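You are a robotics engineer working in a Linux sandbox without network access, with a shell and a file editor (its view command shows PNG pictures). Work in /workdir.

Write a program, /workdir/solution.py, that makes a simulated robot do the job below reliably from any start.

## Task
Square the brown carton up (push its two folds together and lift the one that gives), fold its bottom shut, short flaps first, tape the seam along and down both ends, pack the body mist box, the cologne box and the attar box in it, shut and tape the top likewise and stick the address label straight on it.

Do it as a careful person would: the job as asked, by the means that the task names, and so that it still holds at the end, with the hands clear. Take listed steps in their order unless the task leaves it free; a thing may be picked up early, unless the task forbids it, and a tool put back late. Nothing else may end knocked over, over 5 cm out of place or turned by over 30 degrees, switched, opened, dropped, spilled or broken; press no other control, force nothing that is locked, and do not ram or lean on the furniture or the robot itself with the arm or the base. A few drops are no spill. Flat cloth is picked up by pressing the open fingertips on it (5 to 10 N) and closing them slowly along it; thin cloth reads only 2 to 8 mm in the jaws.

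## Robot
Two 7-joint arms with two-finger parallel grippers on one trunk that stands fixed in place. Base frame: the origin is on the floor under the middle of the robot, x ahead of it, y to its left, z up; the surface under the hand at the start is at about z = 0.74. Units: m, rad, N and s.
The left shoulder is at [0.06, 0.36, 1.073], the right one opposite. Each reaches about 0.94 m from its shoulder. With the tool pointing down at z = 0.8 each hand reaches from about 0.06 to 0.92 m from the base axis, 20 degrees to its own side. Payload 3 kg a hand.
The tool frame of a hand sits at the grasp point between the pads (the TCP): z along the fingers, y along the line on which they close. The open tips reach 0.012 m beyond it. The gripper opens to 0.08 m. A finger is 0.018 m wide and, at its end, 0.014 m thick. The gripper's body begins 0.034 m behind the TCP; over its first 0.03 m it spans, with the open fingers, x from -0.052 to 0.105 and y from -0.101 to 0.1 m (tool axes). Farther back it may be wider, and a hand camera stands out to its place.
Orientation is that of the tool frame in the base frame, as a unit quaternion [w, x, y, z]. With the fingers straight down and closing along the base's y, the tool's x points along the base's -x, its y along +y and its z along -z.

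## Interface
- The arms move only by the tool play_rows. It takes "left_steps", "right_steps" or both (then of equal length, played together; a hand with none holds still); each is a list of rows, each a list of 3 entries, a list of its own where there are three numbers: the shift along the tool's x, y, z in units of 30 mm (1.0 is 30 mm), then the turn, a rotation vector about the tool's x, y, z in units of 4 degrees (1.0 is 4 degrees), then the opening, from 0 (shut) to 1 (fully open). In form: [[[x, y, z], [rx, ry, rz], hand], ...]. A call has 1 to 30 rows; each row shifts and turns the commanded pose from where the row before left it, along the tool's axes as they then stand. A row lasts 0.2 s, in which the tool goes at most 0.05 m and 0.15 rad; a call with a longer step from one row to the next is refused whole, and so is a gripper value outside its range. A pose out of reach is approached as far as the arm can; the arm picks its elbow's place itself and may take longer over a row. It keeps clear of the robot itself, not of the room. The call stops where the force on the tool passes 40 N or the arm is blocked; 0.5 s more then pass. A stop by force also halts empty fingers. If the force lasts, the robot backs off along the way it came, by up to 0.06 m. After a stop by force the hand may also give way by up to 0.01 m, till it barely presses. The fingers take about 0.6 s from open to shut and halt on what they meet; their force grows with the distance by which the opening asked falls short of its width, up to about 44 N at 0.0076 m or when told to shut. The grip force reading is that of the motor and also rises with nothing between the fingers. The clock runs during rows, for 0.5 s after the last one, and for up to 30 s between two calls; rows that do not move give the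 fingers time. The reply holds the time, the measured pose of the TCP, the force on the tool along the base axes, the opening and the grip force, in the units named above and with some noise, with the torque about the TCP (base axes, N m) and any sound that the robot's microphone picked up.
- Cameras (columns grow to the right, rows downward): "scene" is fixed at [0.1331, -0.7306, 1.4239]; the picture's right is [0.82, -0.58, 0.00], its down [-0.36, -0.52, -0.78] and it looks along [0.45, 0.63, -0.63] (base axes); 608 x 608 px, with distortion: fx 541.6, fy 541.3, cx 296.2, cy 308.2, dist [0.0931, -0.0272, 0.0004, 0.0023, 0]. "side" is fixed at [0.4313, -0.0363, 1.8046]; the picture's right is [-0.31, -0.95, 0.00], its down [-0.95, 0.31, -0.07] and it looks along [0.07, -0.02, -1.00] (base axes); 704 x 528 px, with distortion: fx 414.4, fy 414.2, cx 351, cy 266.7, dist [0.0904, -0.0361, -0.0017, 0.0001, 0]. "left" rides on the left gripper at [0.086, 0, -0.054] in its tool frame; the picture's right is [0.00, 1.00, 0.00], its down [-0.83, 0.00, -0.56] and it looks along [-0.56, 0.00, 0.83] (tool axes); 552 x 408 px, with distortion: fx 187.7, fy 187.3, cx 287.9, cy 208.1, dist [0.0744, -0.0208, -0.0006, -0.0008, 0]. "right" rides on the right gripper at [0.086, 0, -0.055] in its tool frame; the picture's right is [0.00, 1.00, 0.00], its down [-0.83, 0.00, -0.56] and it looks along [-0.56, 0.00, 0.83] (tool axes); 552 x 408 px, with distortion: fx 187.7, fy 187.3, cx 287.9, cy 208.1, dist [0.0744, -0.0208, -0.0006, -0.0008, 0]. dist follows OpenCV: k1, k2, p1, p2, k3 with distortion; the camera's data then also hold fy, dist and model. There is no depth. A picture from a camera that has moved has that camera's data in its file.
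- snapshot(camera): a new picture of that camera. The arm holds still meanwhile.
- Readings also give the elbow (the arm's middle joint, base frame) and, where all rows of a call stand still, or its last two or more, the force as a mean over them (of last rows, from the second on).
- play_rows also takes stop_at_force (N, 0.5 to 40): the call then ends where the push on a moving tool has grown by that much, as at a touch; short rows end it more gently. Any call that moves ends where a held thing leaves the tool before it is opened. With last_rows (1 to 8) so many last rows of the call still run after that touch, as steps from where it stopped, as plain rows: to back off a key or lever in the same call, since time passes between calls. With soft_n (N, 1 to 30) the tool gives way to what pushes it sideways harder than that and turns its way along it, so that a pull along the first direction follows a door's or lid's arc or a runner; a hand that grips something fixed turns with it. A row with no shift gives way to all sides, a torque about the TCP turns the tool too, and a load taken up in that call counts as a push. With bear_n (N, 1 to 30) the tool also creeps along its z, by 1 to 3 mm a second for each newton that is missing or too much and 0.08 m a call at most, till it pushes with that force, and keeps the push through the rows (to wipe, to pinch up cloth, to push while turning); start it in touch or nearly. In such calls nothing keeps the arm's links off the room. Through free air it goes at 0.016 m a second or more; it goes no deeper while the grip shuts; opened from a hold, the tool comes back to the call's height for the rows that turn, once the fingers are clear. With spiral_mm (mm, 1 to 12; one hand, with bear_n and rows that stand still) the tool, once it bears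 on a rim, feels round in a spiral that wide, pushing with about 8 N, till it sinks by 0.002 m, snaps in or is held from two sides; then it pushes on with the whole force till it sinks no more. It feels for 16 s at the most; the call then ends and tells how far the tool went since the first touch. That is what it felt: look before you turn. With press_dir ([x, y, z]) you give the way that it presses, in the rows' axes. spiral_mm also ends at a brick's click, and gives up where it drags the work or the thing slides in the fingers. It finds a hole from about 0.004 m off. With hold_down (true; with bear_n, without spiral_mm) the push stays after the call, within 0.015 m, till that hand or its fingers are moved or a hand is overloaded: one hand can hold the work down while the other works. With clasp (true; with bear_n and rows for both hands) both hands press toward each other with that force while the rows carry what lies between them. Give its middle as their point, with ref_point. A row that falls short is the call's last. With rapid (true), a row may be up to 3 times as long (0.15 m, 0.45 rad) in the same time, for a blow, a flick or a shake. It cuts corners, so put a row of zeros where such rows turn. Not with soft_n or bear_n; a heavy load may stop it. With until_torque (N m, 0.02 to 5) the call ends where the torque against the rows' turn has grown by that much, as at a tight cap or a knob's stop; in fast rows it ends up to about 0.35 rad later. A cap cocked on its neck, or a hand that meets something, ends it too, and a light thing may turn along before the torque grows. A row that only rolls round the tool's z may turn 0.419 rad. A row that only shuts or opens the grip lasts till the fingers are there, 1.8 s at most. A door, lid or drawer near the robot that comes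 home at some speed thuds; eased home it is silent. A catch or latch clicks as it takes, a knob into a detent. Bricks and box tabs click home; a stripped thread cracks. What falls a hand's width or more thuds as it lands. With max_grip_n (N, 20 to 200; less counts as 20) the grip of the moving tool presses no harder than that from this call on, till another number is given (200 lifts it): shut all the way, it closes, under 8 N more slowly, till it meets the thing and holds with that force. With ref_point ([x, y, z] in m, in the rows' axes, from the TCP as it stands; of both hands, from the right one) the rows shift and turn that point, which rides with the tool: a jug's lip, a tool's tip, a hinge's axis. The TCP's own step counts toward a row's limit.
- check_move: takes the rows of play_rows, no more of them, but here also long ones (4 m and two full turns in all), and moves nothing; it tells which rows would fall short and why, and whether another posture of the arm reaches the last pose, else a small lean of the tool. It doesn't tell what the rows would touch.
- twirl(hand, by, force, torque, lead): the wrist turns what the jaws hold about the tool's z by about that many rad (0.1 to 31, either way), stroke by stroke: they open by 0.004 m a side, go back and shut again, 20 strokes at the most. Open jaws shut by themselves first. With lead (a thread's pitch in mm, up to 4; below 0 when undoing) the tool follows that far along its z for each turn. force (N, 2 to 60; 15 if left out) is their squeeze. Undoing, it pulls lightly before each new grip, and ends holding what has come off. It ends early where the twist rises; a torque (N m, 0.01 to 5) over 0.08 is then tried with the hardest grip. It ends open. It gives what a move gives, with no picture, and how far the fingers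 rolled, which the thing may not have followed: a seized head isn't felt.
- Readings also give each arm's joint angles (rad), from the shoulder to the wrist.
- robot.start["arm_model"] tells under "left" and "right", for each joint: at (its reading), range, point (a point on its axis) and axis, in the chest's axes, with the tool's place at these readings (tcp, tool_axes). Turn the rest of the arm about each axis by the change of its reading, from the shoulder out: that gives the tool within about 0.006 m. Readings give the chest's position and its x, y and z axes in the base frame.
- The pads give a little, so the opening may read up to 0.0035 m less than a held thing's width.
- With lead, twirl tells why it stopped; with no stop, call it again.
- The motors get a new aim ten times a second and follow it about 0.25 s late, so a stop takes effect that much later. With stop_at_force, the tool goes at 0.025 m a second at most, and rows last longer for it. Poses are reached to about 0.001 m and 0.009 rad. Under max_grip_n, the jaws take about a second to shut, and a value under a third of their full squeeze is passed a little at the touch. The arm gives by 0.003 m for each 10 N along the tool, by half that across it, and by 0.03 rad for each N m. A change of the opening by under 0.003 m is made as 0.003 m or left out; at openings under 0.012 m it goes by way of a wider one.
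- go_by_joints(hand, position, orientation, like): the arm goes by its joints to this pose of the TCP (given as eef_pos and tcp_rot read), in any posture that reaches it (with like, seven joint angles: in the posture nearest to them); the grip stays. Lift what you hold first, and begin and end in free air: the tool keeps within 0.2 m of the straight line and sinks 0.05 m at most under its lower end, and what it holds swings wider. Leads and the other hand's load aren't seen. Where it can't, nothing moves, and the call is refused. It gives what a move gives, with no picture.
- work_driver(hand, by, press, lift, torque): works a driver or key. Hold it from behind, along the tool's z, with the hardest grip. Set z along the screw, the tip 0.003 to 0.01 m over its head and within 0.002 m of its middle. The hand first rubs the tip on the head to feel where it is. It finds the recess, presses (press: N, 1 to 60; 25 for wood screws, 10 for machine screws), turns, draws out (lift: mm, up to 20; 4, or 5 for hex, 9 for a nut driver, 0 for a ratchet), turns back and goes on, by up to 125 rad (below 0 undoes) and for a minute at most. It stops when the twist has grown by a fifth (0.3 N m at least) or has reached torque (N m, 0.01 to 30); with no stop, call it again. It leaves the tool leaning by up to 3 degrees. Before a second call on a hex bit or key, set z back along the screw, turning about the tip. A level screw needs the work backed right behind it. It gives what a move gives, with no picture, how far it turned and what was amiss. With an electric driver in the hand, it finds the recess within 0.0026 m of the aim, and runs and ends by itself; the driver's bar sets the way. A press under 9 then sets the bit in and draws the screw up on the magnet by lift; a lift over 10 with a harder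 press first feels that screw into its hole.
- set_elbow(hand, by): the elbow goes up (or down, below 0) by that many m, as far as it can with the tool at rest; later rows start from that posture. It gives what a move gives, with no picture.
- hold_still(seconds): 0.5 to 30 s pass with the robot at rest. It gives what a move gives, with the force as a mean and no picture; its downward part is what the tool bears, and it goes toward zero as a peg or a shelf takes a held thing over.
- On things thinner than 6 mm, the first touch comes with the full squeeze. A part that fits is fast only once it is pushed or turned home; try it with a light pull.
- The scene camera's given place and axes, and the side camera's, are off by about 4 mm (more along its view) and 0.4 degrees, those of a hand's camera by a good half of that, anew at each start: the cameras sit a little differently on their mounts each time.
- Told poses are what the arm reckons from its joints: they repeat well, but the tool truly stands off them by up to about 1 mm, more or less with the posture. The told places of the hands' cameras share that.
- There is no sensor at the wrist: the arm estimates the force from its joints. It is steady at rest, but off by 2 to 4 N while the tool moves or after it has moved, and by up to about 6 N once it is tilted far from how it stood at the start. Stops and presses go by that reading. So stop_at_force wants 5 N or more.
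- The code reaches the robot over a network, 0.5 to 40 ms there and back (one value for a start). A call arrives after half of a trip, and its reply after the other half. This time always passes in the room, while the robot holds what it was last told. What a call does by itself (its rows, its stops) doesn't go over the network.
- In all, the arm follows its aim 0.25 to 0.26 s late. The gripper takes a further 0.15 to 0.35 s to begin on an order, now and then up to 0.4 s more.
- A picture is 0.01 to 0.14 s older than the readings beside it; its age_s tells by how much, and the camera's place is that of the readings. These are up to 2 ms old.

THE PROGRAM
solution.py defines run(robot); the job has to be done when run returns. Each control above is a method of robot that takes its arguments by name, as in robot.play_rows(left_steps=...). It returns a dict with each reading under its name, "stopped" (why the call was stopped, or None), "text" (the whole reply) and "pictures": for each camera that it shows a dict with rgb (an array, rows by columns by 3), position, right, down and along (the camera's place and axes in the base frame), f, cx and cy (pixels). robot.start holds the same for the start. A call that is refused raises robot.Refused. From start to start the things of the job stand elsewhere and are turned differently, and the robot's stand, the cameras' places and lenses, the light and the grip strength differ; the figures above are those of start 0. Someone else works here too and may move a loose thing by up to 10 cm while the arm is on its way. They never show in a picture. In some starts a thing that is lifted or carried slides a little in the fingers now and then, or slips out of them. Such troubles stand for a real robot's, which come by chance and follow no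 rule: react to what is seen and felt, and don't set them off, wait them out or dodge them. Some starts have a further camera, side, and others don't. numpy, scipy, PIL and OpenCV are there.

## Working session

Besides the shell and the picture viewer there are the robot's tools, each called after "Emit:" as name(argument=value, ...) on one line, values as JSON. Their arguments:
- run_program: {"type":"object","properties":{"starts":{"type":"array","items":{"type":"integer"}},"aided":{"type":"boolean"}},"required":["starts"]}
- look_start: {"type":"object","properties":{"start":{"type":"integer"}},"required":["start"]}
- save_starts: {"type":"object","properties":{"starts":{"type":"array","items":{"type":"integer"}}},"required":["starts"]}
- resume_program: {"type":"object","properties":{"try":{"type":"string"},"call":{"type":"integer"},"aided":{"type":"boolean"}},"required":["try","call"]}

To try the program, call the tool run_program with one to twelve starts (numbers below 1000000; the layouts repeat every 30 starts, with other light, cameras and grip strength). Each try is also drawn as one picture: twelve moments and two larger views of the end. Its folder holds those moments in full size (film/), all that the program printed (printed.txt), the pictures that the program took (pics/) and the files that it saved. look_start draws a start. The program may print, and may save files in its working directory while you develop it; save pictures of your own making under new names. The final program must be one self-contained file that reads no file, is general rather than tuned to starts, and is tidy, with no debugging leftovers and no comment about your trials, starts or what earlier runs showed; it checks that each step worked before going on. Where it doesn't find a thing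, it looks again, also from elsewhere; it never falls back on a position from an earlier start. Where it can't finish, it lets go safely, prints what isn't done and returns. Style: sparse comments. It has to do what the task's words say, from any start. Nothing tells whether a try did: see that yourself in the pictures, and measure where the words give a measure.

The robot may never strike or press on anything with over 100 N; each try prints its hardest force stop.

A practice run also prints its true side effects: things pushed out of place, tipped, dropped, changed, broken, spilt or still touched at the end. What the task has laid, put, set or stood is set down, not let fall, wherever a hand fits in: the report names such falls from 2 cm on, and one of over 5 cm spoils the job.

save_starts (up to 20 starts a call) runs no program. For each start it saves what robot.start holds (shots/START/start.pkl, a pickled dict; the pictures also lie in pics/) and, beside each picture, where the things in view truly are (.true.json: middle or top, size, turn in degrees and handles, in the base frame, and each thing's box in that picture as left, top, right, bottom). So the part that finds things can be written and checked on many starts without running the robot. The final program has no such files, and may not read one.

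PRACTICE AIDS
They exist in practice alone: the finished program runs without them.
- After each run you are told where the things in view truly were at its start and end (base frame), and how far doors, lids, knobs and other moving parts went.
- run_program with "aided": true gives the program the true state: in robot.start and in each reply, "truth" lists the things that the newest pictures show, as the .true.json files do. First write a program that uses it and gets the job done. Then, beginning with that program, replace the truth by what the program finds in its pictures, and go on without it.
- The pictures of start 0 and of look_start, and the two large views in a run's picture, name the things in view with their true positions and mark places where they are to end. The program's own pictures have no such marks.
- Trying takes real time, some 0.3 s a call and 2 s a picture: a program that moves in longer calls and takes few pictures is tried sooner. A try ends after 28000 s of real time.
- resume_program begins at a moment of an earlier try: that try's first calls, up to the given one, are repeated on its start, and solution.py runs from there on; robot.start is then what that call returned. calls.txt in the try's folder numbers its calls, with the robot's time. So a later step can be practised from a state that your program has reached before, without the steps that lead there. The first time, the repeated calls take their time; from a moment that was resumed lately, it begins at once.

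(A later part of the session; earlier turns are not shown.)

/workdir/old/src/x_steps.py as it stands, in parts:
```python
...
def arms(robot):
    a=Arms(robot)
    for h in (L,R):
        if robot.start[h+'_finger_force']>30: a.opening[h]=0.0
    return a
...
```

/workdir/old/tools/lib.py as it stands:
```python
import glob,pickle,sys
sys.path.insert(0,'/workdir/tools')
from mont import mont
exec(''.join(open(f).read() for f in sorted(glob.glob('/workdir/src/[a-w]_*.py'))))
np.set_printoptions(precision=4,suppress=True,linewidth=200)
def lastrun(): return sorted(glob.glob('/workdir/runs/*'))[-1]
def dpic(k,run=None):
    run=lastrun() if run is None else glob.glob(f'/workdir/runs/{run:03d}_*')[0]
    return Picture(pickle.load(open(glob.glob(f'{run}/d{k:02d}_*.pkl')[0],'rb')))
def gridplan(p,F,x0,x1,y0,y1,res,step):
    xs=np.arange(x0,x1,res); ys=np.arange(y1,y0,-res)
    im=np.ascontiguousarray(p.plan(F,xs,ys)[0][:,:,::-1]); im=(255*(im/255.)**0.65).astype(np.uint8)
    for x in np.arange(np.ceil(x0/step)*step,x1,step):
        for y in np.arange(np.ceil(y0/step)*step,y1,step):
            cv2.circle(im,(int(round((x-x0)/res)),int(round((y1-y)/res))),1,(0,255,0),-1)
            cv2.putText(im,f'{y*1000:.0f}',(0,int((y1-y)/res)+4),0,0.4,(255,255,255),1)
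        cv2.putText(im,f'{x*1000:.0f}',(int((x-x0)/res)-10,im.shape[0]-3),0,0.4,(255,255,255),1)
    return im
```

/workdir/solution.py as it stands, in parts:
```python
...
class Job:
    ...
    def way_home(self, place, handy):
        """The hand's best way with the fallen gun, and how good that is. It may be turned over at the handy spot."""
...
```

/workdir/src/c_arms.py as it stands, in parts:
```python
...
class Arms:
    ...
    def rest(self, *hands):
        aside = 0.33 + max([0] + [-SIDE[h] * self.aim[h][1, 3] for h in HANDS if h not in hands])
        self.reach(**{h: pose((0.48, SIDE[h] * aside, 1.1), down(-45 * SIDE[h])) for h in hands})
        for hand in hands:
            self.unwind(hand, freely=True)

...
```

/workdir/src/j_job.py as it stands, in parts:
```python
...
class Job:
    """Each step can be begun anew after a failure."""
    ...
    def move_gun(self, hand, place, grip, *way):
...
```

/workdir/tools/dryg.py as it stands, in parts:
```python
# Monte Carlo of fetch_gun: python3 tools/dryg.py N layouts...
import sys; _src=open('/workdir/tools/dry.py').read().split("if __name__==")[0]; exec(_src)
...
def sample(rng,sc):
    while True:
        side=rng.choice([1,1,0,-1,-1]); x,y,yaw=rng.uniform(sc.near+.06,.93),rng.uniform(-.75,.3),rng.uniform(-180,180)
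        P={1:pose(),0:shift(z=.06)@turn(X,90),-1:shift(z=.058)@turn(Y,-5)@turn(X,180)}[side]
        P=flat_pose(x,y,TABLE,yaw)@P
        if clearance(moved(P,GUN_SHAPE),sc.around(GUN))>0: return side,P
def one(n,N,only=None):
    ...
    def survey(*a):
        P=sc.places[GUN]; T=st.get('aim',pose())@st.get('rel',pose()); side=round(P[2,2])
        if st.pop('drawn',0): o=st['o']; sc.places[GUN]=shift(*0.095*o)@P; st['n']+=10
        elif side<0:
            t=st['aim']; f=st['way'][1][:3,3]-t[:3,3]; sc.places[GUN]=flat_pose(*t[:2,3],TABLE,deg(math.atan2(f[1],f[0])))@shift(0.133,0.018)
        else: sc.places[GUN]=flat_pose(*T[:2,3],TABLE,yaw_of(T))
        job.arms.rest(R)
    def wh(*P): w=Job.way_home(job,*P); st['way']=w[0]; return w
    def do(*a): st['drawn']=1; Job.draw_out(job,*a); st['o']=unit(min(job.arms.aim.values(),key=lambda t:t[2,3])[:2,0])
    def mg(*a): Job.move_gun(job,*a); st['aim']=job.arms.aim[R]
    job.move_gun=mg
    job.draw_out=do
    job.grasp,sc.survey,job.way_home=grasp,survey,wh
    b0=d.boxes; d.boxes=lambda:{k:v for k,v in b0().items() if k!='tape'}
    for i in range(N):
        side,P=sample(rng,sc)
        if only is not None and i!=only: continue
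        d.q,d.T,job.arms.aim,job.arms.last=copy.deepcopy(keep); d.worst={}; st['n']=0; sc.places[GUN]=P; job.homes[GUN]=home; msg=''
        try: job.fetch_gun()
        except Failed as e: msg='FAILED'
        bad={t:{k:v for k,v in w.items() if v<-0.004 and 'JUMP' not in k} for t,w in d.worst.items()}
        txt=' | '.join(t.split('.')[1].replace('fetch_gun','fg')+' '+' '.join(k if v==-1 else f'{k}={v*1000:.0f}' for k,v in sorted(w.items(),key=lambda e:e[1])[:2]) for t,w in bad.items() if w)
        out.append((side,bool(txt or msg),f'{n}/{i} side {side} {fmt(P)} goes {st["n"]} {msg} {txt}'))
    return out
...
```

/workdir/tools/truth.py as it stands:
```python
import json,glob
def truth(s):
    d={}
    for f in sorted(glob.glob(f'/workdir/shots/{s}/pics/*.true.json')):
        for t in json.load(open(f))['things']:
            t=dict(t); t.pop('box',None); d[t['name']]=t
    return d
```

```bash
cd /workdir && diff -r bak/src_085 src | head -300; cat tools/dry.py
```

```text
diff -r bak/src_085/e_poses.py src/e_poses.py
138c138
<         way = [above(goal @ grip, z) for z in (0.24, 0.05, 0.02, 0)]
---
>         way = [above(goal @ grip, z) for z in (0.07, 0.02, 0)]
153,154c153,154
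<     """The way of the fingertips, just over the top of a box or of the gun's roll, as they draw it toward `out`."""
<     top, tilt = apply(place, Z * 2 * BOX[2]), 35
---
>     """Ways for the fingertips, just over the top of a box or of the gun's roll, to draw it toward `out`."""
>     top, tilt, starts = apply(place, Z * 2 * BOX[2]), 35, [0]
156,157c156,159
<         top, tilt = apply(place, HUB - Z * 0.025) + Z * (0.029 if round(place[2, 2]) else 0.056), 25
<     return vec(*(tips_at(top + Z * 0.01 + out * by, out, tilt) for by in (-0.003, 0.05, 0.1)))
---
>         height, starts = (0.029, [0, 0.04]) if round(place[2, 2]) else (0.056, [0])
>         top, tilt = apply(place, HUB - Z * 0.025) + Z * height, 25
>     return [vec(*(tips_at(top + Z * 0.01 + out * (start + by), out, tilt) for by in (-0.003, 0.05, 0.1)))
>             for start in starts]
diff -r bak/src_085/f_cam.py src/f_cam.py
54,56c54,57
<     def warmth(self, points):
<         red, _, blue = (pick(cv2.GaussianBlur(plane, (0, 0), 1.5), self.project(points)) for plane in self.planes)
<         return np.log((red + 2) / (blue + 2))
---
>     def redness(self, points):
>         """For each point, the logarithms of red over green and of red over blue."""
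>         logs = np.log([pick(cv2.GaussianBlur(plane, (0, 0), 1.5), self.project(points)) + 2 for plane in self.planes])
>         return logs[0] - logs[1:]
diff -r bak/src_085/h_scene.py src/h_scene.py
80,81c80,82
<         has, clear = self.shoot(R)[0].shows("red", apply(self.arms.measured(R) @ inv(GUN_GRIP), back))
<         return has.sum() > 0.9 * clear.sum()
---
>         picture, points = self.shoot(R)[0], apply(self.arms.measured(R) @ inv(GUN_GRIP), back)
>         clear = picture.shows("red", points)[1]
>         return clear @ (picture.redness(points)[0] > 0.52) > 0.9 * clear.sum()
135c136
<         warmth = vec(*(p.warmth(points) for p in pictures))
---
>         warmth = vec(*(p.redness(points)[1] for p in pictures))
diff -r bak/src_085/i_keys.py src/i_keys.py
42c42,43
< AT_GUN = [{R: (shift(z=-back), hand_shape(0.06))} for back in (0, 0.06)]
---
> AT_GUN = {hand: [{hand: (shift(z=-back), hand_shape(0.06))} for back in (0, 0.06)] for hand in HANDS}
> HANGING_GUN = balls(np.outer((0.12, 0.18, 0.24), Z), 0.06)
diff -r bak/src_085/j_job.py src/j_job.py
263c263
<         ways = [drawing(name, place, rot(Z, yaw)[:, 0]) for yaw in range(0, 360, 15)]
---
>         ways = [way for yaw in range(0, 360, 15) for way in drawing(name, place, rot(Z, yaw)[:, 0])]
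283,285c283,285
<     def way_home(self, place, handy):
<         """The hand's best way with the fallen gun, and how good that is. It may be turned over at the handy spot."""
<         scene, blocks, upturned = self.scene, self.scene.around(GUN), place[2, 2] < 0
---
>     def best_fetch(self, hand, place, spots):
>         """The hand's best way with the fallen gun to one of the spots, and how good that is."""
>         scene, blocks = self.scene, self.scene.around(GUN)
288c288
<             return min(0.5, *scene.rate(way, AT_GUN, blocks=blocks))
---
>             return min(0.5, *scene.rate(way, AT_GUN[hand], blocks=blocks))
290,293c290,292
<         spots = [self.homes[GUN], handy] if upturned else [self.homes[GUN]]
<         goals = [spot @ turn(Z, yaw) for spot in spots for yaw in (0, 30, -30, 60, -60, 90)]
<         room = moved([pose(), shift(0.17 * upturned)], GUN_SHAPE)
<         goals.sort(key=lambda goal: clearance(moved(goal, room), blocks) < 0)
---
>         goals = [spot @ turn(Z, yaw) for spot in spots for yaw in (0, 30, -30, 60, -60, 90, -90)]
>         room = moved([pose(), shift(0.17 * (place[2, 2] < 0))], GUN_SHAPE)
>         goals = [goal for goal in goals if clearance(moved(goal, room), blocks) > 0] or goals
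299,300c298,301
<         """Brings the fallen gun back to its place, in more than one go if it has to be turned over or round."""
<         scene, handy = self.scene, shift(max(0.53, self.scene.near + 0.12), -0.47, TABLE)
---
>         """Brings the fallen gun back to its place, in several goes if it has to be turned or handed across."""
>         scene = self.scene
>         handy = {L: shift(0.7, 0.15, TABLE), R: shift(max(0.53, scene.near + 0.12), -0.47, TABLE)}
>         between = [shift(scene.near + x, y, TABLE) for x, y in grid((0.12, 0.22), (-0.28, -0.2))]
303c304,305
<             return 3 * min(0.02, clearance(moved(end, GUN_SHAPE), scene.around(GUN))) - gap(handy, end)[0]
---
>             far = min(gap(handy[R], end)[0], gap(handy[L], end)[0] + 0.35)
>             return 3 * min(0.02, clearance(moved(end, GUN_SHAPE), scene.around(GUN))) - far
309,310c311,315
<             way, score = self.way_home(place, handy)
<             if score < 0.1 and gap(handy, place)[0] > 0.07:
---
>             hand = R
>             way, score = self.best_fetch(R, place, [self.homes[GUN]] + [handy[R]] * int(place[2, 2] < 0))
>             if score < 0.1 and place[1, 3] > -0.1:
>                 hand, (way, score) = L, self.best_fetch(L, place, between)
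>             if score < 0.1 and gap(handy[R], place)[0] > 0.07:
313c318
<                 self.move_gun(place, *way)
---
>                 self.move_gun(hand, place, *way)
319,322c324,327
<     def move_gun(self, place, grip, *way):
<         arms = self.arms
<         arms.reach(right=above(grip, 0.05), grip=0.08)
<         if not self.grasp(R, grip, 0.07, (0.017, 0.036), 200 if place[2, 2] > -0.5 else 20):
---
>     def move_gun(self, hand, place, grip, *way):
>         arms, side = self.arms, round(place[2, 2])
>         arms.reach(**{hand: above(grip, 0.05)}, grip=0.08)
>         if not self.grasp(hand, grip, 0.07, (0.017, 0.036), 20 if side < 0 else 200):
324,326c329
<         held = np.vstack([hand_shape(0.02), moved(inv(grip) @ place, GUN_SHAPE)])
<         if place[2, 2] > 0.5 and clearance(moved(arms.swing(R, way[-1])[1:], held), self.scene.around(GUN)) > 0.005:
<             way = way[1:]
---
>         gun = HANGING_GUN if side < 0 else moved(inv(grip) @ vec(place, above(place, -0.05)), GUN_SHAPE)
328,330c331,334
<             arms.rise(R, level=way[0][2, 3], speed=0.08)
<             arms.travel(right=way[0])
<             arms.move(right=way[:-1], speed=0.06)
---
>             arms.rise(hand, level=way[0][2, 3], speed=0.08)
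>             if side:
>                 self.convey(hand, way[0], GUN, np.vstack([hand_shape(0.02), gun]), 0.56)
>             arms.move(**{hand: way[:-1]}, speed=0.06)
332,334c336,338
<             if arms.width(R) > 0.015:
<                 arms.feel(15, right=at_height(arms.aim[R], way[-1][2, 3]))
<             arms.grip([R], 0.08)
---
>             if arms.width(hand) > 0.015:
>                 arms.feel(15, **{hand: at_height(arms.aim[hand], way[-1][2, 3])})
>             arms.grip([hand], 0.08)
403,405c407,413
<         """Carries the hand's load nowhere higher than it takes to clear the other things."""
<         arms, name = self.arms, self.loads[hand][0]
<         way, shape = arms.swing(hand, goal), WITH_BOX if name in BOXES else WITH_GUN
---
>         name = self.loads[hand][0]
>         self.convey(hand, goal, name, *((WITH_BOX, 0.35) if name in BOXES else (WITH_GUN, 0.41)))
>         self.check_load(hand)
> 
>     def convey(self, hand, goal, name, shape, ceiling):
>         """Takes a thing to the goal nowhere higher than it takes to clear the other things."""
>         arms, way = self.arms, self.arms.swing(hand, goal)
409c417
<             tight = [z for z in np.arange(0.09, 0.41 if name == GUN else 0.35, 0.01)
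---
>             tight = [z for z in np.arange(0.09, ceiling, 0.01)
420d427
<         self.check_load(hand)
# kinematic dry run of the whole job: python3 tools/dry.py [-v] layouts...
import re,sys; sys.path.insert(0,'/workdir/tools'); exec(open('/workdir/tools/lib.py').read())
def _grid(xs,ys,zs): return np.array(np.meshgrid(xs,ys,zs)).reshape(3,-1).T
def _sph(p,r): p=np.atleast_2d(p); return np.column_stack([p,np.full(len(p),r)])
_HAND={'body':np.vstack([_sph(_grid([-.01,.01],np.linspace(-.09,.09,19),[-.044]),.01),_sph(_grid([-.004,.004],np.linspace(-.081,.081,11),[-.06,-.075,-.09]),.02)]),
 'rear':_sph(_grid([-.03,-.046],[-.016,0,.016],[-.051,-.063,-.076]),.006),
 'cam':np.vstack([_sph((.096,0,-.068),.02)]),
 'neck':np.vstack([_sph(np.linspace((0,0,-.14),(0,0,-.215),5),.047),_sph([(-.042,.042,-.128),(-.042,-.042,-.128)],.026)])}
_GUN=np.vstack([_sph(np.linspace((-.14,-.0175,.029),(-.03,-.0175,.029),8),.015),
  _sph(np.array([(.0365+.045*math.cos(t),.0075+.045*math.sin(t),z) for t in np.linspace(0,6.28,20) for z in (.01,.029,.048)]),.01),
  _sph(np.array([(x,-.0505,z) for x in (.1363,.12,.1,.08,.06,.04,0.02) for z in (.01,.029,.048)]),.01),_sph([(.13,-.026,z) for z in (.002,.029,.056)],.002)])
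def fwd(c,q):
    turns=Rotation.from_rotvec(c.axes*(q-c.at)[:,None]).as_matrix(); r,p=np.eye(3),np.zeros(3); P,D=np.empty((7,3)),np.empty((7,3))
    for i in range(7):
        P[i],D[i]=r@c.points[i]+p,r@c.axes[i]; r=r@turns[i]; p=P[i]-r@c.points[i]
    return pose(p,r)@c.tool,P,D
def follow(c,goal,q,steps=40):
    q=np.array(q,float)
    for k in range(steps):
        t,P,D=fwd(c,q); e=np.append(goal[:3,3]-t[:3,3],t[:3,:3]@turn_between(t,goal))
        if np.linalg.norm(e)<3e-4: return q
        J=np.vstack([np.cross(D,t[:3,3]-P).T,D.T]); st=J.T@np.linalg.solve(J@J.T+1e-5*np.eye(6),e)
        stuck=((q<=c.low)&(st<0))|((q>=c.high)&(st>0))
        if stuck.any(): J=J*~stuck; st=J.T@np.linalg.solve(J@J.T+1e-5*np.eye(6),e)
        q=np.clip(q+st/max(1,np.abs(st).max()/0.3),c.low,c.high)
class Dry:
    class Refused(Exception): pass
    def __init__(s,n):
        st=pickle.load(open(f'/workdir/shots/{n}/start.pkl','rb')); s.st=st
        s.ch={h:Chain(st['arm_model'][h],vec(*st['chest position'])) for h in (L,R)}
        s.q={h:np.array(st[h+'_joint angles']) for h in (L,R)}; s.w={h:st[h+'_grip_width'] for h in (L,R)}
        s.T={h:pose(st[h+'_eef_pos'],Rotation.from_quat(np.roll(st[h+'_tcp_rot'],-1)).as_matrix()) for h in (L,R)}
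        s.n=0; s.clock=0; s.worst={}; s.job=None; s.pics=0; s.jumps=0
        s.start=dict(st); s.start.update(s.reply())
    def tag(s):
        f=sys._getframe(); out=[]
        while f:
            o=f.f_locals.get('self')
            if isinstance(o,(Job,Roller,Scene)) and f.f_code.co_name not in('attempt',): out.append(f.f_code.co_name+(':'+str(f.f_lineno-J0) if isinstance(o,Job) and not any(':' in x for x in out) else ''))
            f=f.f_back
        return f'{s.step}.'+'<'.join(out[:2])
    def boxes(s):
        sc=s.job.scene; out={'pole':[(shift(-0.168,0,1.3),vec(.03,.03,.6))],'table':[(shift(sc.near+.8,0,.64),vec(.8,1,.1))]}
        for n,p in sc.places.items():
            if n in BULK and not(n=='tape gun' and R in s.job.loads): out[n.split()[0]]=[(p@m,h) for m,h in BULK[n]]
        if sc.carton is not None and s.step!=4:
            K=sc.carton; b=[]
            for o,a in zip(SIDES,sc.flaps):
                F=K@pose(on_flap(o,0,0),axes(Z,o)); w=0.17-abs(o@INNER)
                b+=[(F@shift(0.002,0,-0.085),vec(.002,w,.085))]
                if not s.flaps_move: b+=[(F@turn(Y,-a)@shift(0.002,0,0.035),vec(.002,w,.035))]
            out['K']=b
        return out
    def parts(s,h):
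        t,p,ax=fwd(s.ch[h],s.q[h]); T=s.T[h]; mv=lambda S,T=T: np.column_stack([apply(T,S[:,:3]),S[:,3]])
        out={k:mv(v) for k,v in _HAND.items()}; y=s.w[h]/2+.007
        out['finger']=mv(_sph(_grid([-.002,.002],[-y,y],[.005,-.005,-.015,-.025]),.007))
        e=p[4]+ax[4]*np.dot(p[3]-p[4],ax[4])
        out['wrist']=np.vstack([_sph([p[5],p[5]+.07*ax[5]],.055)])
        out['fore']=np.vstack([_sph(np.linspace(e,p[5],8),.06),_sph([p[3]+.05*ax[3],p[3]-.05*ax[3]],.065)])
        out['base']=np.vstack([_sph(np.linspace(p[1],p[2],6),.065),_sph([p[1]+.06*ax[1],p[1]-.06*ax[1]],.065),_sph(np.linspace(p[1],p[1]-.33*Z,7),.07)])
        if h==R and R in s.job.loads: out['GUN']=mv(_GUN,T@inv(GUN_GRIP))
        return out
    def check(s,w,moving,boxes):
        P={h:s.parts(h) for h in (L,R)}
        def note(k,d):
            if d<w.get(k,9): w[k]=d
        l=[s.ch[h].links(s.q[h][None])[0] for h in HANDS]; D=cdist(*l); D[:4,:4]=1; note('ARMS',D.min()-GIRTH)
        for h in moving:
            m=np.minimum(s.q[h]-s.ch[h].low,s.ch[h].high-s.q[h]); note(f'{h[0]}.q{m.argmin()+1}',m.min()/5)
            names=np.concatenate([[k]*len(S) for k,S in P[h].items() if k!='base']); A=np.vstack([S for k,S in P[h].items() if k!='base'])
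            for b,bl in boxes.items():
                for F,half in bl:
                    q=np.abs(apply(inv(F),A[:,:3]))-half; d=np.linalg.norm(np.maximum(q,0),axis=1)+np.minimum(q.max(1),0)-A[:,3]
                    if b in s.touch: d[names=='finger']=1
                    if b in s.touch and b in('table','K'): d[names=='GUN']=1
                    note(f'{h[0]}.{names[d.argmin()]}-{b}',d.min()+0.004)
            o=P[L if h==R else R]; n2=np.concatenate([[k]*len(S) for k,S in o.items()]); B=np.vstack(list(o.values()))
            d=cdist(A[:,:3],B[:,:3])-A[:,3:]-B[:,3]; i,j=np.unravel_index(d.argmin(),d.shape); note(f'{h[0]}.{names[i]}~{n2[j]}',d[i,j])
            B=P[h]['base']; d=(cdist(A[:,:3],B[:,:3])-A[:,3:]-B[:,3]).min(1); d[names=='fore']=1; note(f'{h[0]}.{names[d.argmin()]}-own',d.min())
    def reply(s,stopped=None):
        r={'clock':round(s.clock,1),'stopped':stopped,'text':'','pictures':{}}
        for h in (L,R):
            r.update({h+'_eef_pos':s.T[h][:3,3].round(5).tolist(),h+'_tcp_rot':np.roll(Rotation.from_matrix(s.T[h][:3,:3]).as_quat(),1).tolist(),h+'_wrist_force':[0,0,0],h+'_finger_force':20,h+'_grip_width':s.w[h],h+'_joint angles':s.q[h].tolist()})
        return r
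    def play_rows(s,**kw):
        hs=[h for h in (L,R) if h+'_steps' in kw]; w={}; n=len(kw[hs[0]+'_steps']); acc=0; tag=s.tag()
        s.flaps_move=any(k in tag for k in('fold_','splay:','hold'))and 'measure' not in tag
        s.touch={'table','K','flat'} if not any(k in tag for k in('measure','hover','survey')) else set()
        if 'take' in tag or 'put' in tag: s.touch|={'tape','body','cologne','attar'}
        if 'stick' in tag: s.touch|={'feeder'}
        boxes=s.boxes()
        if tag.split('.')[1].startswith('settle'): boxes.pop('K')
        for i in range(n):
            for h in hs:
                r=kw[h+'_steps'][i]; T=s.T[h]@pose(np.array(r[0])*0.03,Rotation.from_rotvec(np.radians(np.array(r[1])*4)).as_matrix()); s.w[h]=r[2]*0.08
                g=gap(T,s.T[h]); acc+=g[0]+g[1]*0.2
                if g[0]>0.05 or g[1]>0.15: w['TOOLONG']=-1
                q=follow(s.ch[h],T,s.q[h]); s.T[h]=T
                if q is None: w[h[0]+'.REACH']=-1
                else: s.q[h]=q
            if os.environ.get('TR') and re.search(os.environ['TR'],tag) and (i%int(os.environ.get('EV',4))==0 or i==n-1): print(tag,i,*[f'{h[0]} {s.T[h][:3,3].round(2)} {s.q[h].round(2)}'+(f' easy {s.ch[h].postures(s.T[h])[0][0].round(1)}' if os.environ.get('EZ') else '') for h in hs if h[0] in os.environ.get('H','lr')])
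            if acc>0.02 or i==n-1: s.check(w,hs,boxes); acc=0
        s.clock+=0.2*n+0.5; s.n+=1
        for k,d in w.items():
            if d<0.008: s.worst.setdefault(tag,{})[k]=min(d,s.worst.get(tag,{}).get(k,9))
        return s.reply()
    def go_by_joints(s,hand,position,orientation,like):
        q=follow(s.ch[hand],s.T[hand],like)
        if q is None: raise s.Refused()
        d=gap(fwd(s.ch[hand],(q+s.q[hand])/2)[0],s.T[hand])[0]
        if d>0.025: s.worst.setdefault(s.tag(),{})[hand[0]+'.JUMP']=-d
        s.q[hand]=q; s.n+=1; s.jumps+=1; s.clock+=1.7; return s.reply()
    def hold_still(s,seconds): s.clock+=seconds; s.n+=1; return s.reply()
from scipy.spatial.distance import cdist
J0=sum(len(open(f).read().split('\n'))-1 for f in sorted(glob.glob('/workdir/src/[a-i]_*.py')))
exec(open('/workdir/tools/stubs.py').read())
LAY=pickle.load(open('/workdir/tmp/layouts.pkl','rb'))
fmt=lambda K:f'({K[0,3]:.2f},{K[1,3]:.2f},{wrap(yaw_of(K)+130)-130:.0f})'
def dry(n,upto=99):
    global LAYOUT
    LAYOUT=LAY[n]; d=Dry(n); job=Job(d); d.job=job; t=time.time(); out=[]
    for d.step,(name,step) in enumerate(job.steps()[:upto]):
        try: step()
        except Failed as e: out.append(f'  FAILED {name} {e}'); break
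    out.insert(0,f'== {n} near {job.scene.near:.2f} t={d.clock:.0f} calls={d.n} pics={d.pics} jumps={d.jumps} cpu={time.time()-t:.0f} '+' '.join(k[0]+fmt(v)+f'{job.scene.rate(v,*STAGES[k][2:])[0]:.1f}' for k,v in job.stands.items()))
    for tag,w in [(t,{k:v for k,v in w.items() if v<0.002 or not re.search('rear~|l.body-K|q4',k)}) for t,w in d.worst.items()]:
        if w: out.append('  '+tag+' '+' '.join(f'{k}={v*5:.2f}' if '.q' in k else k if v==-1 else f'{k}={v*1000:.0f}' for k,v in sorted(w.items(),key=lambda e:e[1])[:3]))
    return '\n'.join(out)
if __name__=='__main__':
    import multiprocessing as mp
    a=[int(x) for x in sys.argv[1:]] or sorted(LAY); up=int(os.environ.get('UPTO',99))
    with mp.Pool(2) as p:
        for r in p.starmap(dry,[(n,up) for n in a],1): print(r)
```

```bash
cd /workdir && sed -n 120,165p src/e_poses.py; cat src/c_arms.py; cat src/i_keys.py; cat tools/stubs.py
```

```text
def lifting(place, grip, squeeze):
    """The hand's way up with a thing. The gun would droop in weak fingers, so these first tip it up on its edge."""
    roll = deg(math.acos(np.clip(squeeze / 30, 0.6, 1))) * (grip is GUN_GRIP)
    yaw = np.clip(-15 - yaw_of(place), -45, 0) * roll / 50
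    return [above(place @ turn(Z, yaw * part) @ turn(X, roll * part, -0.06 * Y) @ grip, z)
            for part, z in [(0.25, 0), (0.5, 0), (0.8, 0)] * (roll > 0) + [(1, 0.02)]]


def fetching(place, goal, camera, lean):
    """The hand's way with the fallen gun, from a grip with the camera toward that end until it lies right side up.

    A gun on its edge is tipped over where it is. An upturned one hangs by its handle's end and is drawn over its nose.
    """
    side = round(place[2, 2])
    grip = pose(HANDLE + X * (0.048 if side > 0 else -0.045), axes(-Z * (side or 1), camera))
    if side > 0:
        grip = above(grip, 0.02 * sin(lean)) @ turn(Y, lean)
        way = [above(goal @ grip, z) for z in (0.07, 0.02, 0)]
    elif side == 0:
        end, along = apply(place, grip[:3, 3]), unit(np.cross(place[:3, 2], Z))
        grip = pose(end + Z * 0.007, axes(-Z, along * camera[0]))
        return [above(turn(along, roll, vec(*end[:2], TABLE)) @ grip, z)
                for roll, z in ((0, 0), (0, 0.03), (42, 0.055), (42, 0.045))]
    else:
        arc = [(0, 0, 0.09), (0, 40, 0.01), *((angle, 40 * cos(angle), 0) for angle in range(10, 81, 10)), (84.4, 0, 0)]
        way = [goal @ pose((0.225 - 0.36 * sin(angle), HANDLE[1], 0.295 * cos(angle) + z),
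                           rot(Y, -tilt) @ axes(-Z, -camera))
               for angle, tilt, z in arc]
    return [place @ grip, *way]


def drawing(name, place, out):
    """Ways for the fingertips, just over the top of a box or of the gun's roll, to draw it toward `out`."""
    top, tilt, starts = apply(place, Z * 2 * BOX[2]), 35, [0]
    if name == GUN:
        height, starts = (0.029, [0, 0.04]) if round(place[2, 2]) else (0.056, [0])
        top, tilt = apply(place, HUB - Z * 0.025) + Z * height, 25
    return [vec(*(tips_at(top + Z * 0.01 + out * (start + by), out, tilt) for by in (-0.003, 0.05, 0.1)))
            for start in starts]


def box_grip(offset=0.036, roll=0, pitch=0):
    return shift(offset, 0, 0.034) @ turn(X, roll) @ turn(Y, pitch) @ pose(r=axes(-Z, X))




# ---------------------------------------------------------------- arms

HIGH = 1.05


class Arms:
    """Turns poses in the base frame into rows and keeps track of what was commanded."""

    def __init__(self, robot):
        self.robot = robot
        self.last = robot.start
        self.chains = {h: Chain(robot.start["arm_model"][h], robot.start["chest position"]) for h in HANDS}
        self.aim = {h: self.measured(h) for h in HANDS}
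        self.opening = {h: min(0.08, self.width(h)) for h in HANDS}
        self.agreed = {h: 4 for h in HANDS}
        self.heard = ""

    def measured(self, hand):
        w, x, y, z = self.last[hand + "_tcp_rot"]
        return pose(self.last[hand + "_eef_pos"], Rotation.from_quat([x, y, z, w]).as_matrix())

    def width(self, hand):
        return self.last[hand + "_grip_width"]

    def squeeze(self, hand):
        return self.last[hand + "_finger_force"]

    def force(self, hand):
        return np.array(self.last[hand + "_wrist_force"])

    def joints(self, hand):
        return np.array(self.last[hand + "_joint angles"])

    def play(self, steps, **options):
        """steps: for each hand a list of (pose, opening), one for each row."""
        count = len(next(iter(steps.values())))
        size = math.ceil(count / math.ceil(count / 30))
        for first in range(0, count, size):
            rows = {}
            for hand, path in steps.items():
                at, rows[hand + "_steps"] = self.aim[hand], []
                for t, opening in path[first:first + size]:
                    move = at[:3, :3].T @ (t[:3, 3] - at[:3, 3]) / 0.03
                    spin = np.degrees(turn_between(at, t)) / 4
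                    rows[hand + "_steps"].append([move.tolist(), spin.tolist(), min(1.0, float(opening) / 0.08)])
                    at = t
                self.aim[hand], self.opening[hand] = at, opening
            try:
                self.last = self.robot.play_rows(**rows, **options)
            except self.robot.Refused as why:
                self.last = {**self.last, "stopped": str(why), "text": ""}
            self.heard += " ".join(line for line in self.last["text"].splitlines() if line.startswith("heard"))
            self.check(steps)

    def check(self, hands):
        why = self.last["stopped"]
        astray = any(d > 0.02 or a > 0.15 for d, a in (gap(self.aim[h], self.measured(h)) for h in hands))
        if not why and (astray or "out of reach" in self.last["text"]):
            why = "a pose was out of reach"
        if why:
            self.aim.update({h: self.measured(h) for h in hands})
            self.agreed.update({h: 0 for h in hands})
            raise Failed(why)

    def move(self, left=None, right=None, speed=0.22, spin=0.7, grip=None, rest=0, **options):
        """Goes through one pose or a list of poses with either hand or both in step."""
        paths = {h: np.reshape(p, (-1, 4, 4)) for h, p in ((L, left), (R, right)) if p is not None}
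        opening = {h: self.opening[h] if grip is None else grip for h in paths}
        at = {h: self.aim[h] for h in paths}
        steps = {h: [] for h in paths}
        for k in range(max(map(len, paths.values()))):
            to = {h: p[min(k, len(p) - 1)] for h, p in paths.items()}
            seconds = max(max(d / speed, a / spin) for d, a in (gap(at[h], to[h]) for h in paths))
            count = max(1, math.ceil(seconds / 0.2 - 1e-6))
            for h in paths:
                steps[h] += [(blend(at[h], to[h], (i + 1) / count), opening[h]) for i in range(count)]
            at = to
        for h in paths:
            steps[h] += steps[h][-1:] * rest
        self.play(steps, **options)

    def both(self, pairs, **options):
        self.move(*np.swapaxes(np.reshape(pairs, (-1, 2, 4, 4)), 0, 1), **options)

    def feel(self, force, **goals):
        """Goes slowly and stops at a touch of that force. True if it did."""
        try:
            self.move(**goals, speed=0.024, stop_at_force=force)
        except Failed:
            return True
        return False

    def swing(self, hand, goal):
        """A straight way to the goal that turns the wrist the way round that keeps it within its range."""
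        at, chain = self.aim[hand], self.chains[hand]
        start = lean_and_yaw(at, 0)
        end = lean_and_yaw(goal, start[2])
        ways = [[pose(at[:3, 3] + (goal[:3, 3] - at[:3, 3]) * f, leaning(*(start + (e - start) * f)))
                 for f in np.linspace(0, 1, 9)] for e in (end, end - Z * math.copysign(360, end[2] - start[2]))]
        twists = np.unwrap(chain.postures(ways)[0][:, 6].reshape(2, -1))
        twists = twists[:, -1] - twists[:, 0] + self.joints(hand)[6]
        return ways[np.abs(twists - EASY[6]).argmin()]

    def travel(self, left=None, right=None, heights=None, speed=0.22, spin=0.7, **options):
        """Goes through free air, where the measured pose shows how far the commanded one has crept."""
        ways = {h: self.swing(h, goal) for h, goal in ((L, left), (R, right)) if goal is not None}
        if heights is not None:
            ways = {h: list(map(at_height, way, heights)) for h, way in ways.items()}
        ways = {h: [self.aim[h], *self.chains[h].within_reach(way[1:])] for h, way in ways.items()}
        seconds = np.max([vec(*map(gap, way, way[1:])) / (speed, spin) for way in ways.values()], (0, 2))
        times = np.cumsum([0, *seconds + 1e-5])
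        stages = np.interp(np.linspace(0, times[-1], math.ceil(times[-1] / 0.2) + 1), times, range(9))[1:] - 1e-9
        self.move(**{h: [blend(way[int(s)], way[int(s) + 1], s % 1) for s in stages] for h, way in ways.items()},
                  speed=speed * 1.02, spin=spin * 1.02, **options)
        for hand in ways:
            if self.width(hand) > 0.03 or not self.agreed[hand]:
                self.agreed[hand] += 1
                self.aim[hand] = blend(self.aim[hand], self.measured(hand), 1 / min(5, self.agreed[hand]))
            self.unwind(hand)

    def rise(self, *hands, level=HIGH, speed=0.18):
        low = {h: at_height(self.aim[h], level) for h in hands if self.aim[h][2, 3] < level - 0.01}
        if low:
            self.move(**{h: self.chains[h].within_reach([blend(self.aim[h], t, 0.5), t]) for h, t in low.items()},
                      speed=speed)

    def reach(self, left=None, right=None, level=HIGH, **options):
        """Goes up, across and down to the poses, slowly at the end."""
        goals = {h: t for h, t in ((L, left), (R, right)) if t is not None}
        self.rise(*goals, level=level)
        for hand in goals:
            self.unwind(hand, beyond=0.7)
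        self.travel(**{h: above(t, max(0, level - t[2, 3])) for h, t in goals.items()}, **options)
        self.sink(max(level - t[2, 3] for t in goals.values()), **goals)

    def sink(self, drop, **goals):
        if drop > 0:
            heights = [z for z in (0.035, 0.02, 0.01) if z < drop] + [0]
            self.move(**{h: [blend(t, self.aim[h], z / drop) for z in heights] for h, t in goals.items()}, speed=0.15)

    def rest(self, *hands):
        aside = 0.33 + max([0] + [-SIDE[h] * self.aim[h][1, 3] for h in HANDS if h not in hands])
        self.reach(**{h: pose((0.48, SIDE[h] * aside, 1.1), down(-45 * SIDE[h])) for h in hands})
        for hand in hands:
            self.unwind(hand, freely=True)

    def grip(self, hands, opening, force=200):
        self.move(**{h: self.aim[h] for h in hands}, grip=opening, rest=5, max_grip_n=force)

    def press(self, starts, towards, force, give, reach=0.012, first=0.0):
        """From poses just clear of a thing, the hands go on until each pushes with that force. Returns how far.

        give is how far a hand yields for each newton; the first step is `first` longer.
        """
        self.move(**starts, speed=0.05, rest=2)
        idle = {h: self.force(h) for h in starts}
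        depth = {h: first + 0.6 * force * give for h in starts}
        for _ in range(10):
            self.move(**{h: pose(towards[h] * depth[h]) @ starts[h] for h in starts}, speed=0.015, rest=2)
            missing = {h: force - (idle[h] - self.force(h)) @ towards[h] for h in starts}
            if all(-0.5 * force < m < 0.2 * force for m in missing.values()):
                break
            depth = {h: depth[h] + 0.8 * missing[h] * give for h in starts}
            if max(depth.values()) > first + force * give + reach:
                raise Failed("a hand met nothing where it was to press")
        return depth

    def unwind(self, hand, beyond=0.25, freely=False):
        """Brings a twisted arm back to its comfortable posture; unless freely, in steps that hardly move the hand."""
        t, chain, now = self.aim[hand], self.chains[hand], self.joints(hand)
        easy = chain.postures(t)[0][0]
        twist = np.abs(easy - now).max()
        if twist <= beyond:
            return
        count = round(twist / 0.5)
        way, margins = chain.postures([t] * (count + 1), np.linspace(now, easy, count + 1))
        if np.abs(np.diff(way, axis=0)).max() > 0.9 or margins[1:].min() < 0:
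            way = [now, easy] if freely else []
        x, y, z, w = Rotation.from_matrix(t[:3, :3]).as_quat()
        for joints in way[1:]:
            try:
                self.last = self.robot.go_by_joints(hand=hand, position=t[:3, 3].tolist(), orientation=[w, x, y, z],
                                                    like=joints.tolist())
            except self.robot.Refused:
                return
            self.check([hand])


# ---------------------------------------------------------------- what each stage asks of the arms
# A key holds, for one hand or both, a pose in the carton's frame and the shape of the hand with its load.

def pair_keys(opening, *pairs):
    return [{hand: (t, hand_shape(opening)) for hand, t in zip(HANDS, pair)} for pair in pairs]


def room_for(frame, keys):
    return np.vstack([moved(frame @ t, shape) for key in keys for t, shape in key.values()])


# The line between two opposite upright edges, about which the carton is turned over: before and after.
DIAGONAL = shift(z=-0.051) @ turn(Z, 31.75)
TURNED_DIAGONAL = shift(z=-0.041) @ turn(Z, -31.75) @ turn(X, 180)
WITH_GUN = np.vstack([hand_shape(0.02), moved(inv(GUN_GRIP), GUN_SHAPE)])
WITH_BOX = np.vstack([hand_shape(0.05), balls(grid(np.linspace(-0.06, 0.06, 5), [0], [0.012]), 0.035)])
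FLAT_SHAPE = hoops(rectangle(FLAT, 0.005), rectangle(FLAT * 0.6, 0.005))
RISING_SHAPE = hoops(*(rectangle(FLAT, z) for z in (0.005, 0.04, FEEDER)))
OVERBENT_SHAPE = hoops(*(apply(turn(Z, 38), vec((-0.075, 0, z), (0.073, -0.145, z), (0.075, 0, z), (-0.073, 0.145, z)))
                         for z in (-0.15, -0.093, FLAP)))
SPLAYED_SHAPE = np.vstack([carton_shape(UPRIGHT), hoops(*(rectangle(OUTER + out * FLAP, 0) for out in (X, Y)))])
DRAGGING = pair_keys(0.07, dragging(0.005), dragging(0.1))
SQUEEZING = pair_keys(0.05, at_folds(0.014), above(at_folds(0.014), 0.1), lifting_fold(25))
ERECTING = pair_keys(0.05, FOLD_LINE @ between_folds(OVERBEND), FOLD_LINE @ between_folds(60, gap_width=0.02))
CARRYING = pair_keys(0.06, pinching(0))
FOLDING = pair_keys(0.08, pushing(-0.02, 0.045), pushing(0.024, -0.024))
SHUTTING = pair_keys(0.08, (ON_SHORT_FLAPS, on_edge(Y, -10)), (ON_SHORT_FLAPS, on_edge(Y, 56)),
                     (OVER_NEAR_FLAP, on_edge(Y, 56)), (on_edge(-Y, -15), on_edge(Y, 56)),
                     (on_edge(-Y, 28), on_edge(Y, 88))) + [
    {L: (left, hand_shape(0.08)), R: (rolling(*point), WITH_GUN)}
    for left, point in ((ON_SEAM, (*UP_FIRST_END[0][:3], -65, -0.02)), (ON_SEAM, UP_FIRST_END[0]),
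                        (ON_SEAM, ONTO_SEAM[-1]), (BESIDE_SEAM, DOWN_SECOND_END[-1]),
                        (BESIDE_SEAM, (*CUTTING[2], -0.03)))]
LIFTING = pair_keys(0.036, *(DIAGONAL @ clasping(width, 76) for width in (0, 0.025)))
LOWERING = pair_keys(0.036, *(TURNED_DIAGONAL @ clasping(width, 104) for width in (0, 0.025)))
PACKING = pair_keys(0.04, *(splaying(axis, angle) for axis in (X, Y) for angle in (16, -90)), pushing(-0.08, 0.02, 20),
                    pushing(0.024, -0.02, 20), raising(-65), raising(15)) + [
    {L: (t, hand_shape(0.06))} for t in BOX_PLACES] + CARRYING
LABELLING = pair_keys(0.03, (ON_LABEL, labelling(0)), (ON_LABEL, labelling(0, 0.04)))
AT_GUN = {hand: [{hand: (shift(z=-back), hand_shape(0.06))} for back in (0, 0.06)] for hand in HANDS}
HANGING_GUN = balls(np.outer((0.12, 0.18, 0.24), Z), 0.06)
AT_BOX = [{L: (shift(z=-back), hand_shape(0.07))} for back in (0, 0.06, 0.12, 0.25)]
# For each stage: the height of the rim, the yaws to choose from, the keys, and the carton's shape.
STAGES = {"erect": (UPENDED, range(-144, -111, 8), ERECTING + FOLDING + CARRYING, OVERBENT_SHAPE),
          "bottom": (UPENDED, range(-200, -111, 8), SHUTTING + CARRYING, carton_shape(UPENDED)),
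          "turned": (UPRIGHT, range(-84, -51, 8), LOWERING + CARRYING, carton_shape(UPRIGHT)),
          "pack": (UPRIGHT, range(-152, -95, 8), PACKING, SPLAYED_SHAPE),
          "top": (UPRIGHT, range(-200, -111, 8), SHUTTING + LABELLING + CARRYING, carton_shape(UPRIGHT))}
SPLAYED = -50, -50, -40, -40
PACKING_GRIPS = vec(*(turn(Z, yaw) @ box_grip() for yaw in (0, 180)))
PARKING_GRIPS = vec(*(turn(Z, yaw) @ box_grip(offset, roll, pitch)
                      for pitch, offset, roll, yaw in grid((0, -25, 25), (0, 0.03, -0.03), (0, 15, -15), (0, 180))))
def need(c,t): pass
def _shoot(self,*hands): self.arms.robot.pics+=len(hands); return [None]*len(hands)
def _table(self,p): b=np.uint8(LAYOUT['bare']); self.near,self.left,self.top=LAYOUT['near'],LAYOUT['left'],cv2.fillConvexPoly(b,cv2.convexHull(cv2.findNonZero(b)),1)>0
def _see(self,name,pictures,within=9):
    if name not in self.places: self.places[name]=LAYOUT['places'][name]
    if name=='label': self.places['feeder']=self.places[name]
    return True
Scene.shoot,Scene.see_table,Scene.see=_shoot,_table,_see
Scene.see_carton=lambda self,p: True
def _press(self,starts,towards,force,give,reach=0.012,first=0.0):
    d=first+force*give; self.move(**starts,speed=0.05); self.move(**{h:pose(towards[h]*d)@starts[h] for h in starts},speed=0.015,rest=4); return {h:d for h in starts}
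Arms.press=_press
Job.check_load=lambda *a: None
def _hold(self,start,force): self.arms.move(above(start,-0.003),speed=0.02,rest=12)
Job.hold=_hold
def _rpress(self,p,force):
    self.point=p; self.arms.move(right=self.hand(p,force),speed=0.03,spin=0.25,rest=2); self.arms.heard='rip'+'snap'*(p==CUTTING[2]); return force
Roller.press=_rpress
Scene.still_there=lambda self,n,*h: True
_share=share; share=lambda *a: np.ones(3)
def _taped(self,_f=Scene.is_taped):
    try: _f(self)
    except AttributeError: return True
Scene.is_taped=_taped
def _label(self,frame,_f=Scene.see_label):
    try: _f(self,frame)
    except AttributeError: pass
    self.nl=getattr(self,'nl',0)+1; return None if self.nl==1 else pose()
Scene.see_label=_label
def _grip(self,hands,opening,force=200,_g=Arms.grip):
    w=sys._getframe(1).f_locals.get('widths'); _g(self,hands,w[1]-0.005 if w else opening,force)
Arms.grip=_grip
Job.attempt=lambda self,step: step()

Scene.between_hands=lambda self,f: True
Scene.gun_sits_right=lambda self: True
```

```bash
cd /workdir && python3 - <<'E'
s=open('tools/dryg.py').read()
s=s.replace("rng.uniform(sc.near+.06,.93),rng.uniform(-.75,.3)","rng.uniform(*eval(os.environ.get('XR','sc.near+.06,.93'))),rng.uniform(*eval(os.environ.get('YR','-.75,.3')))")
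s=s.replace("    def wh(*P): w=Job.way_home(job,*P); st['way']=w[0]; return w\n","")
s=s.replace("def mg(*a): Job.move_gun(job,*a); st['aim']=job.arms.aim[R]","def mg(h,place,*way): st['way']=way; st['log']+=h[0]+str(round(place[2,2])); Job.move_gun(job,h,place,*way); st['aim']=job.arms.aim[h]")
s=s.replace("def do(*a): st['drawn']=1;","def do(*a): st['drawn']=1; st['log']+='d';")
s=s.replace("job.grasp,sc.survey,job.way_home=grasp,survey,wh","job.grasp,sc.survey=grasp,survey")
s=s.replace("st['n']=0;","st['n']=0; st['log']='';").replace('goes {st["n"]}','{st["log"]}')
s=s.replace("        job.arms.rest(R)\n","")
open('tools/dryg.py','w').write(s)
E
awk 'length>120{print FILENAME": "FNR}' src/[a-w]_*.py; time OMP_NUM_THREADS=1 timeout 560 python3 tools/dryg.py 8 7 0 2>&1 | tail -40
```

```text
== side 1 1 of 3
0/4 side 1 (0.56,0.30,-187) l1r1  fg:319 ARMS=-82 l.neck~wrist=-53
== side 0 3 of 3
7/2 side 0 (0.64,0.30,-255) dl0l1r1  fg:319 ARMS=-63 l.neck~fore=-22
7/3 side 0 (0.69,0.29,-102) dddddddddddd FAILED 
0/7 side 0 (0.47,-0.10,-150) dr0r1r1  draw_out:265<fg l.neck~body=-65 ARMS=-63 | draw_out:266<fg l.neck~finger=-10 | draw_out:268<fg l.neck~finger=-17 | fg:319 ARMS=-63 l.neck~body=-61
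== side -1 3 of 10
7/0 side -1 (0.86,0.06,-99) dddddddddddd FAILED 
0/1 side -1 (0.82,0.21,38) dddddddddddd FAILED 
0/2 side -1 (0.66,0.23,-246) dddddddddddd FAILED 
real	1m33.576s
user	2m58.405s
sys	0m0.227s
```

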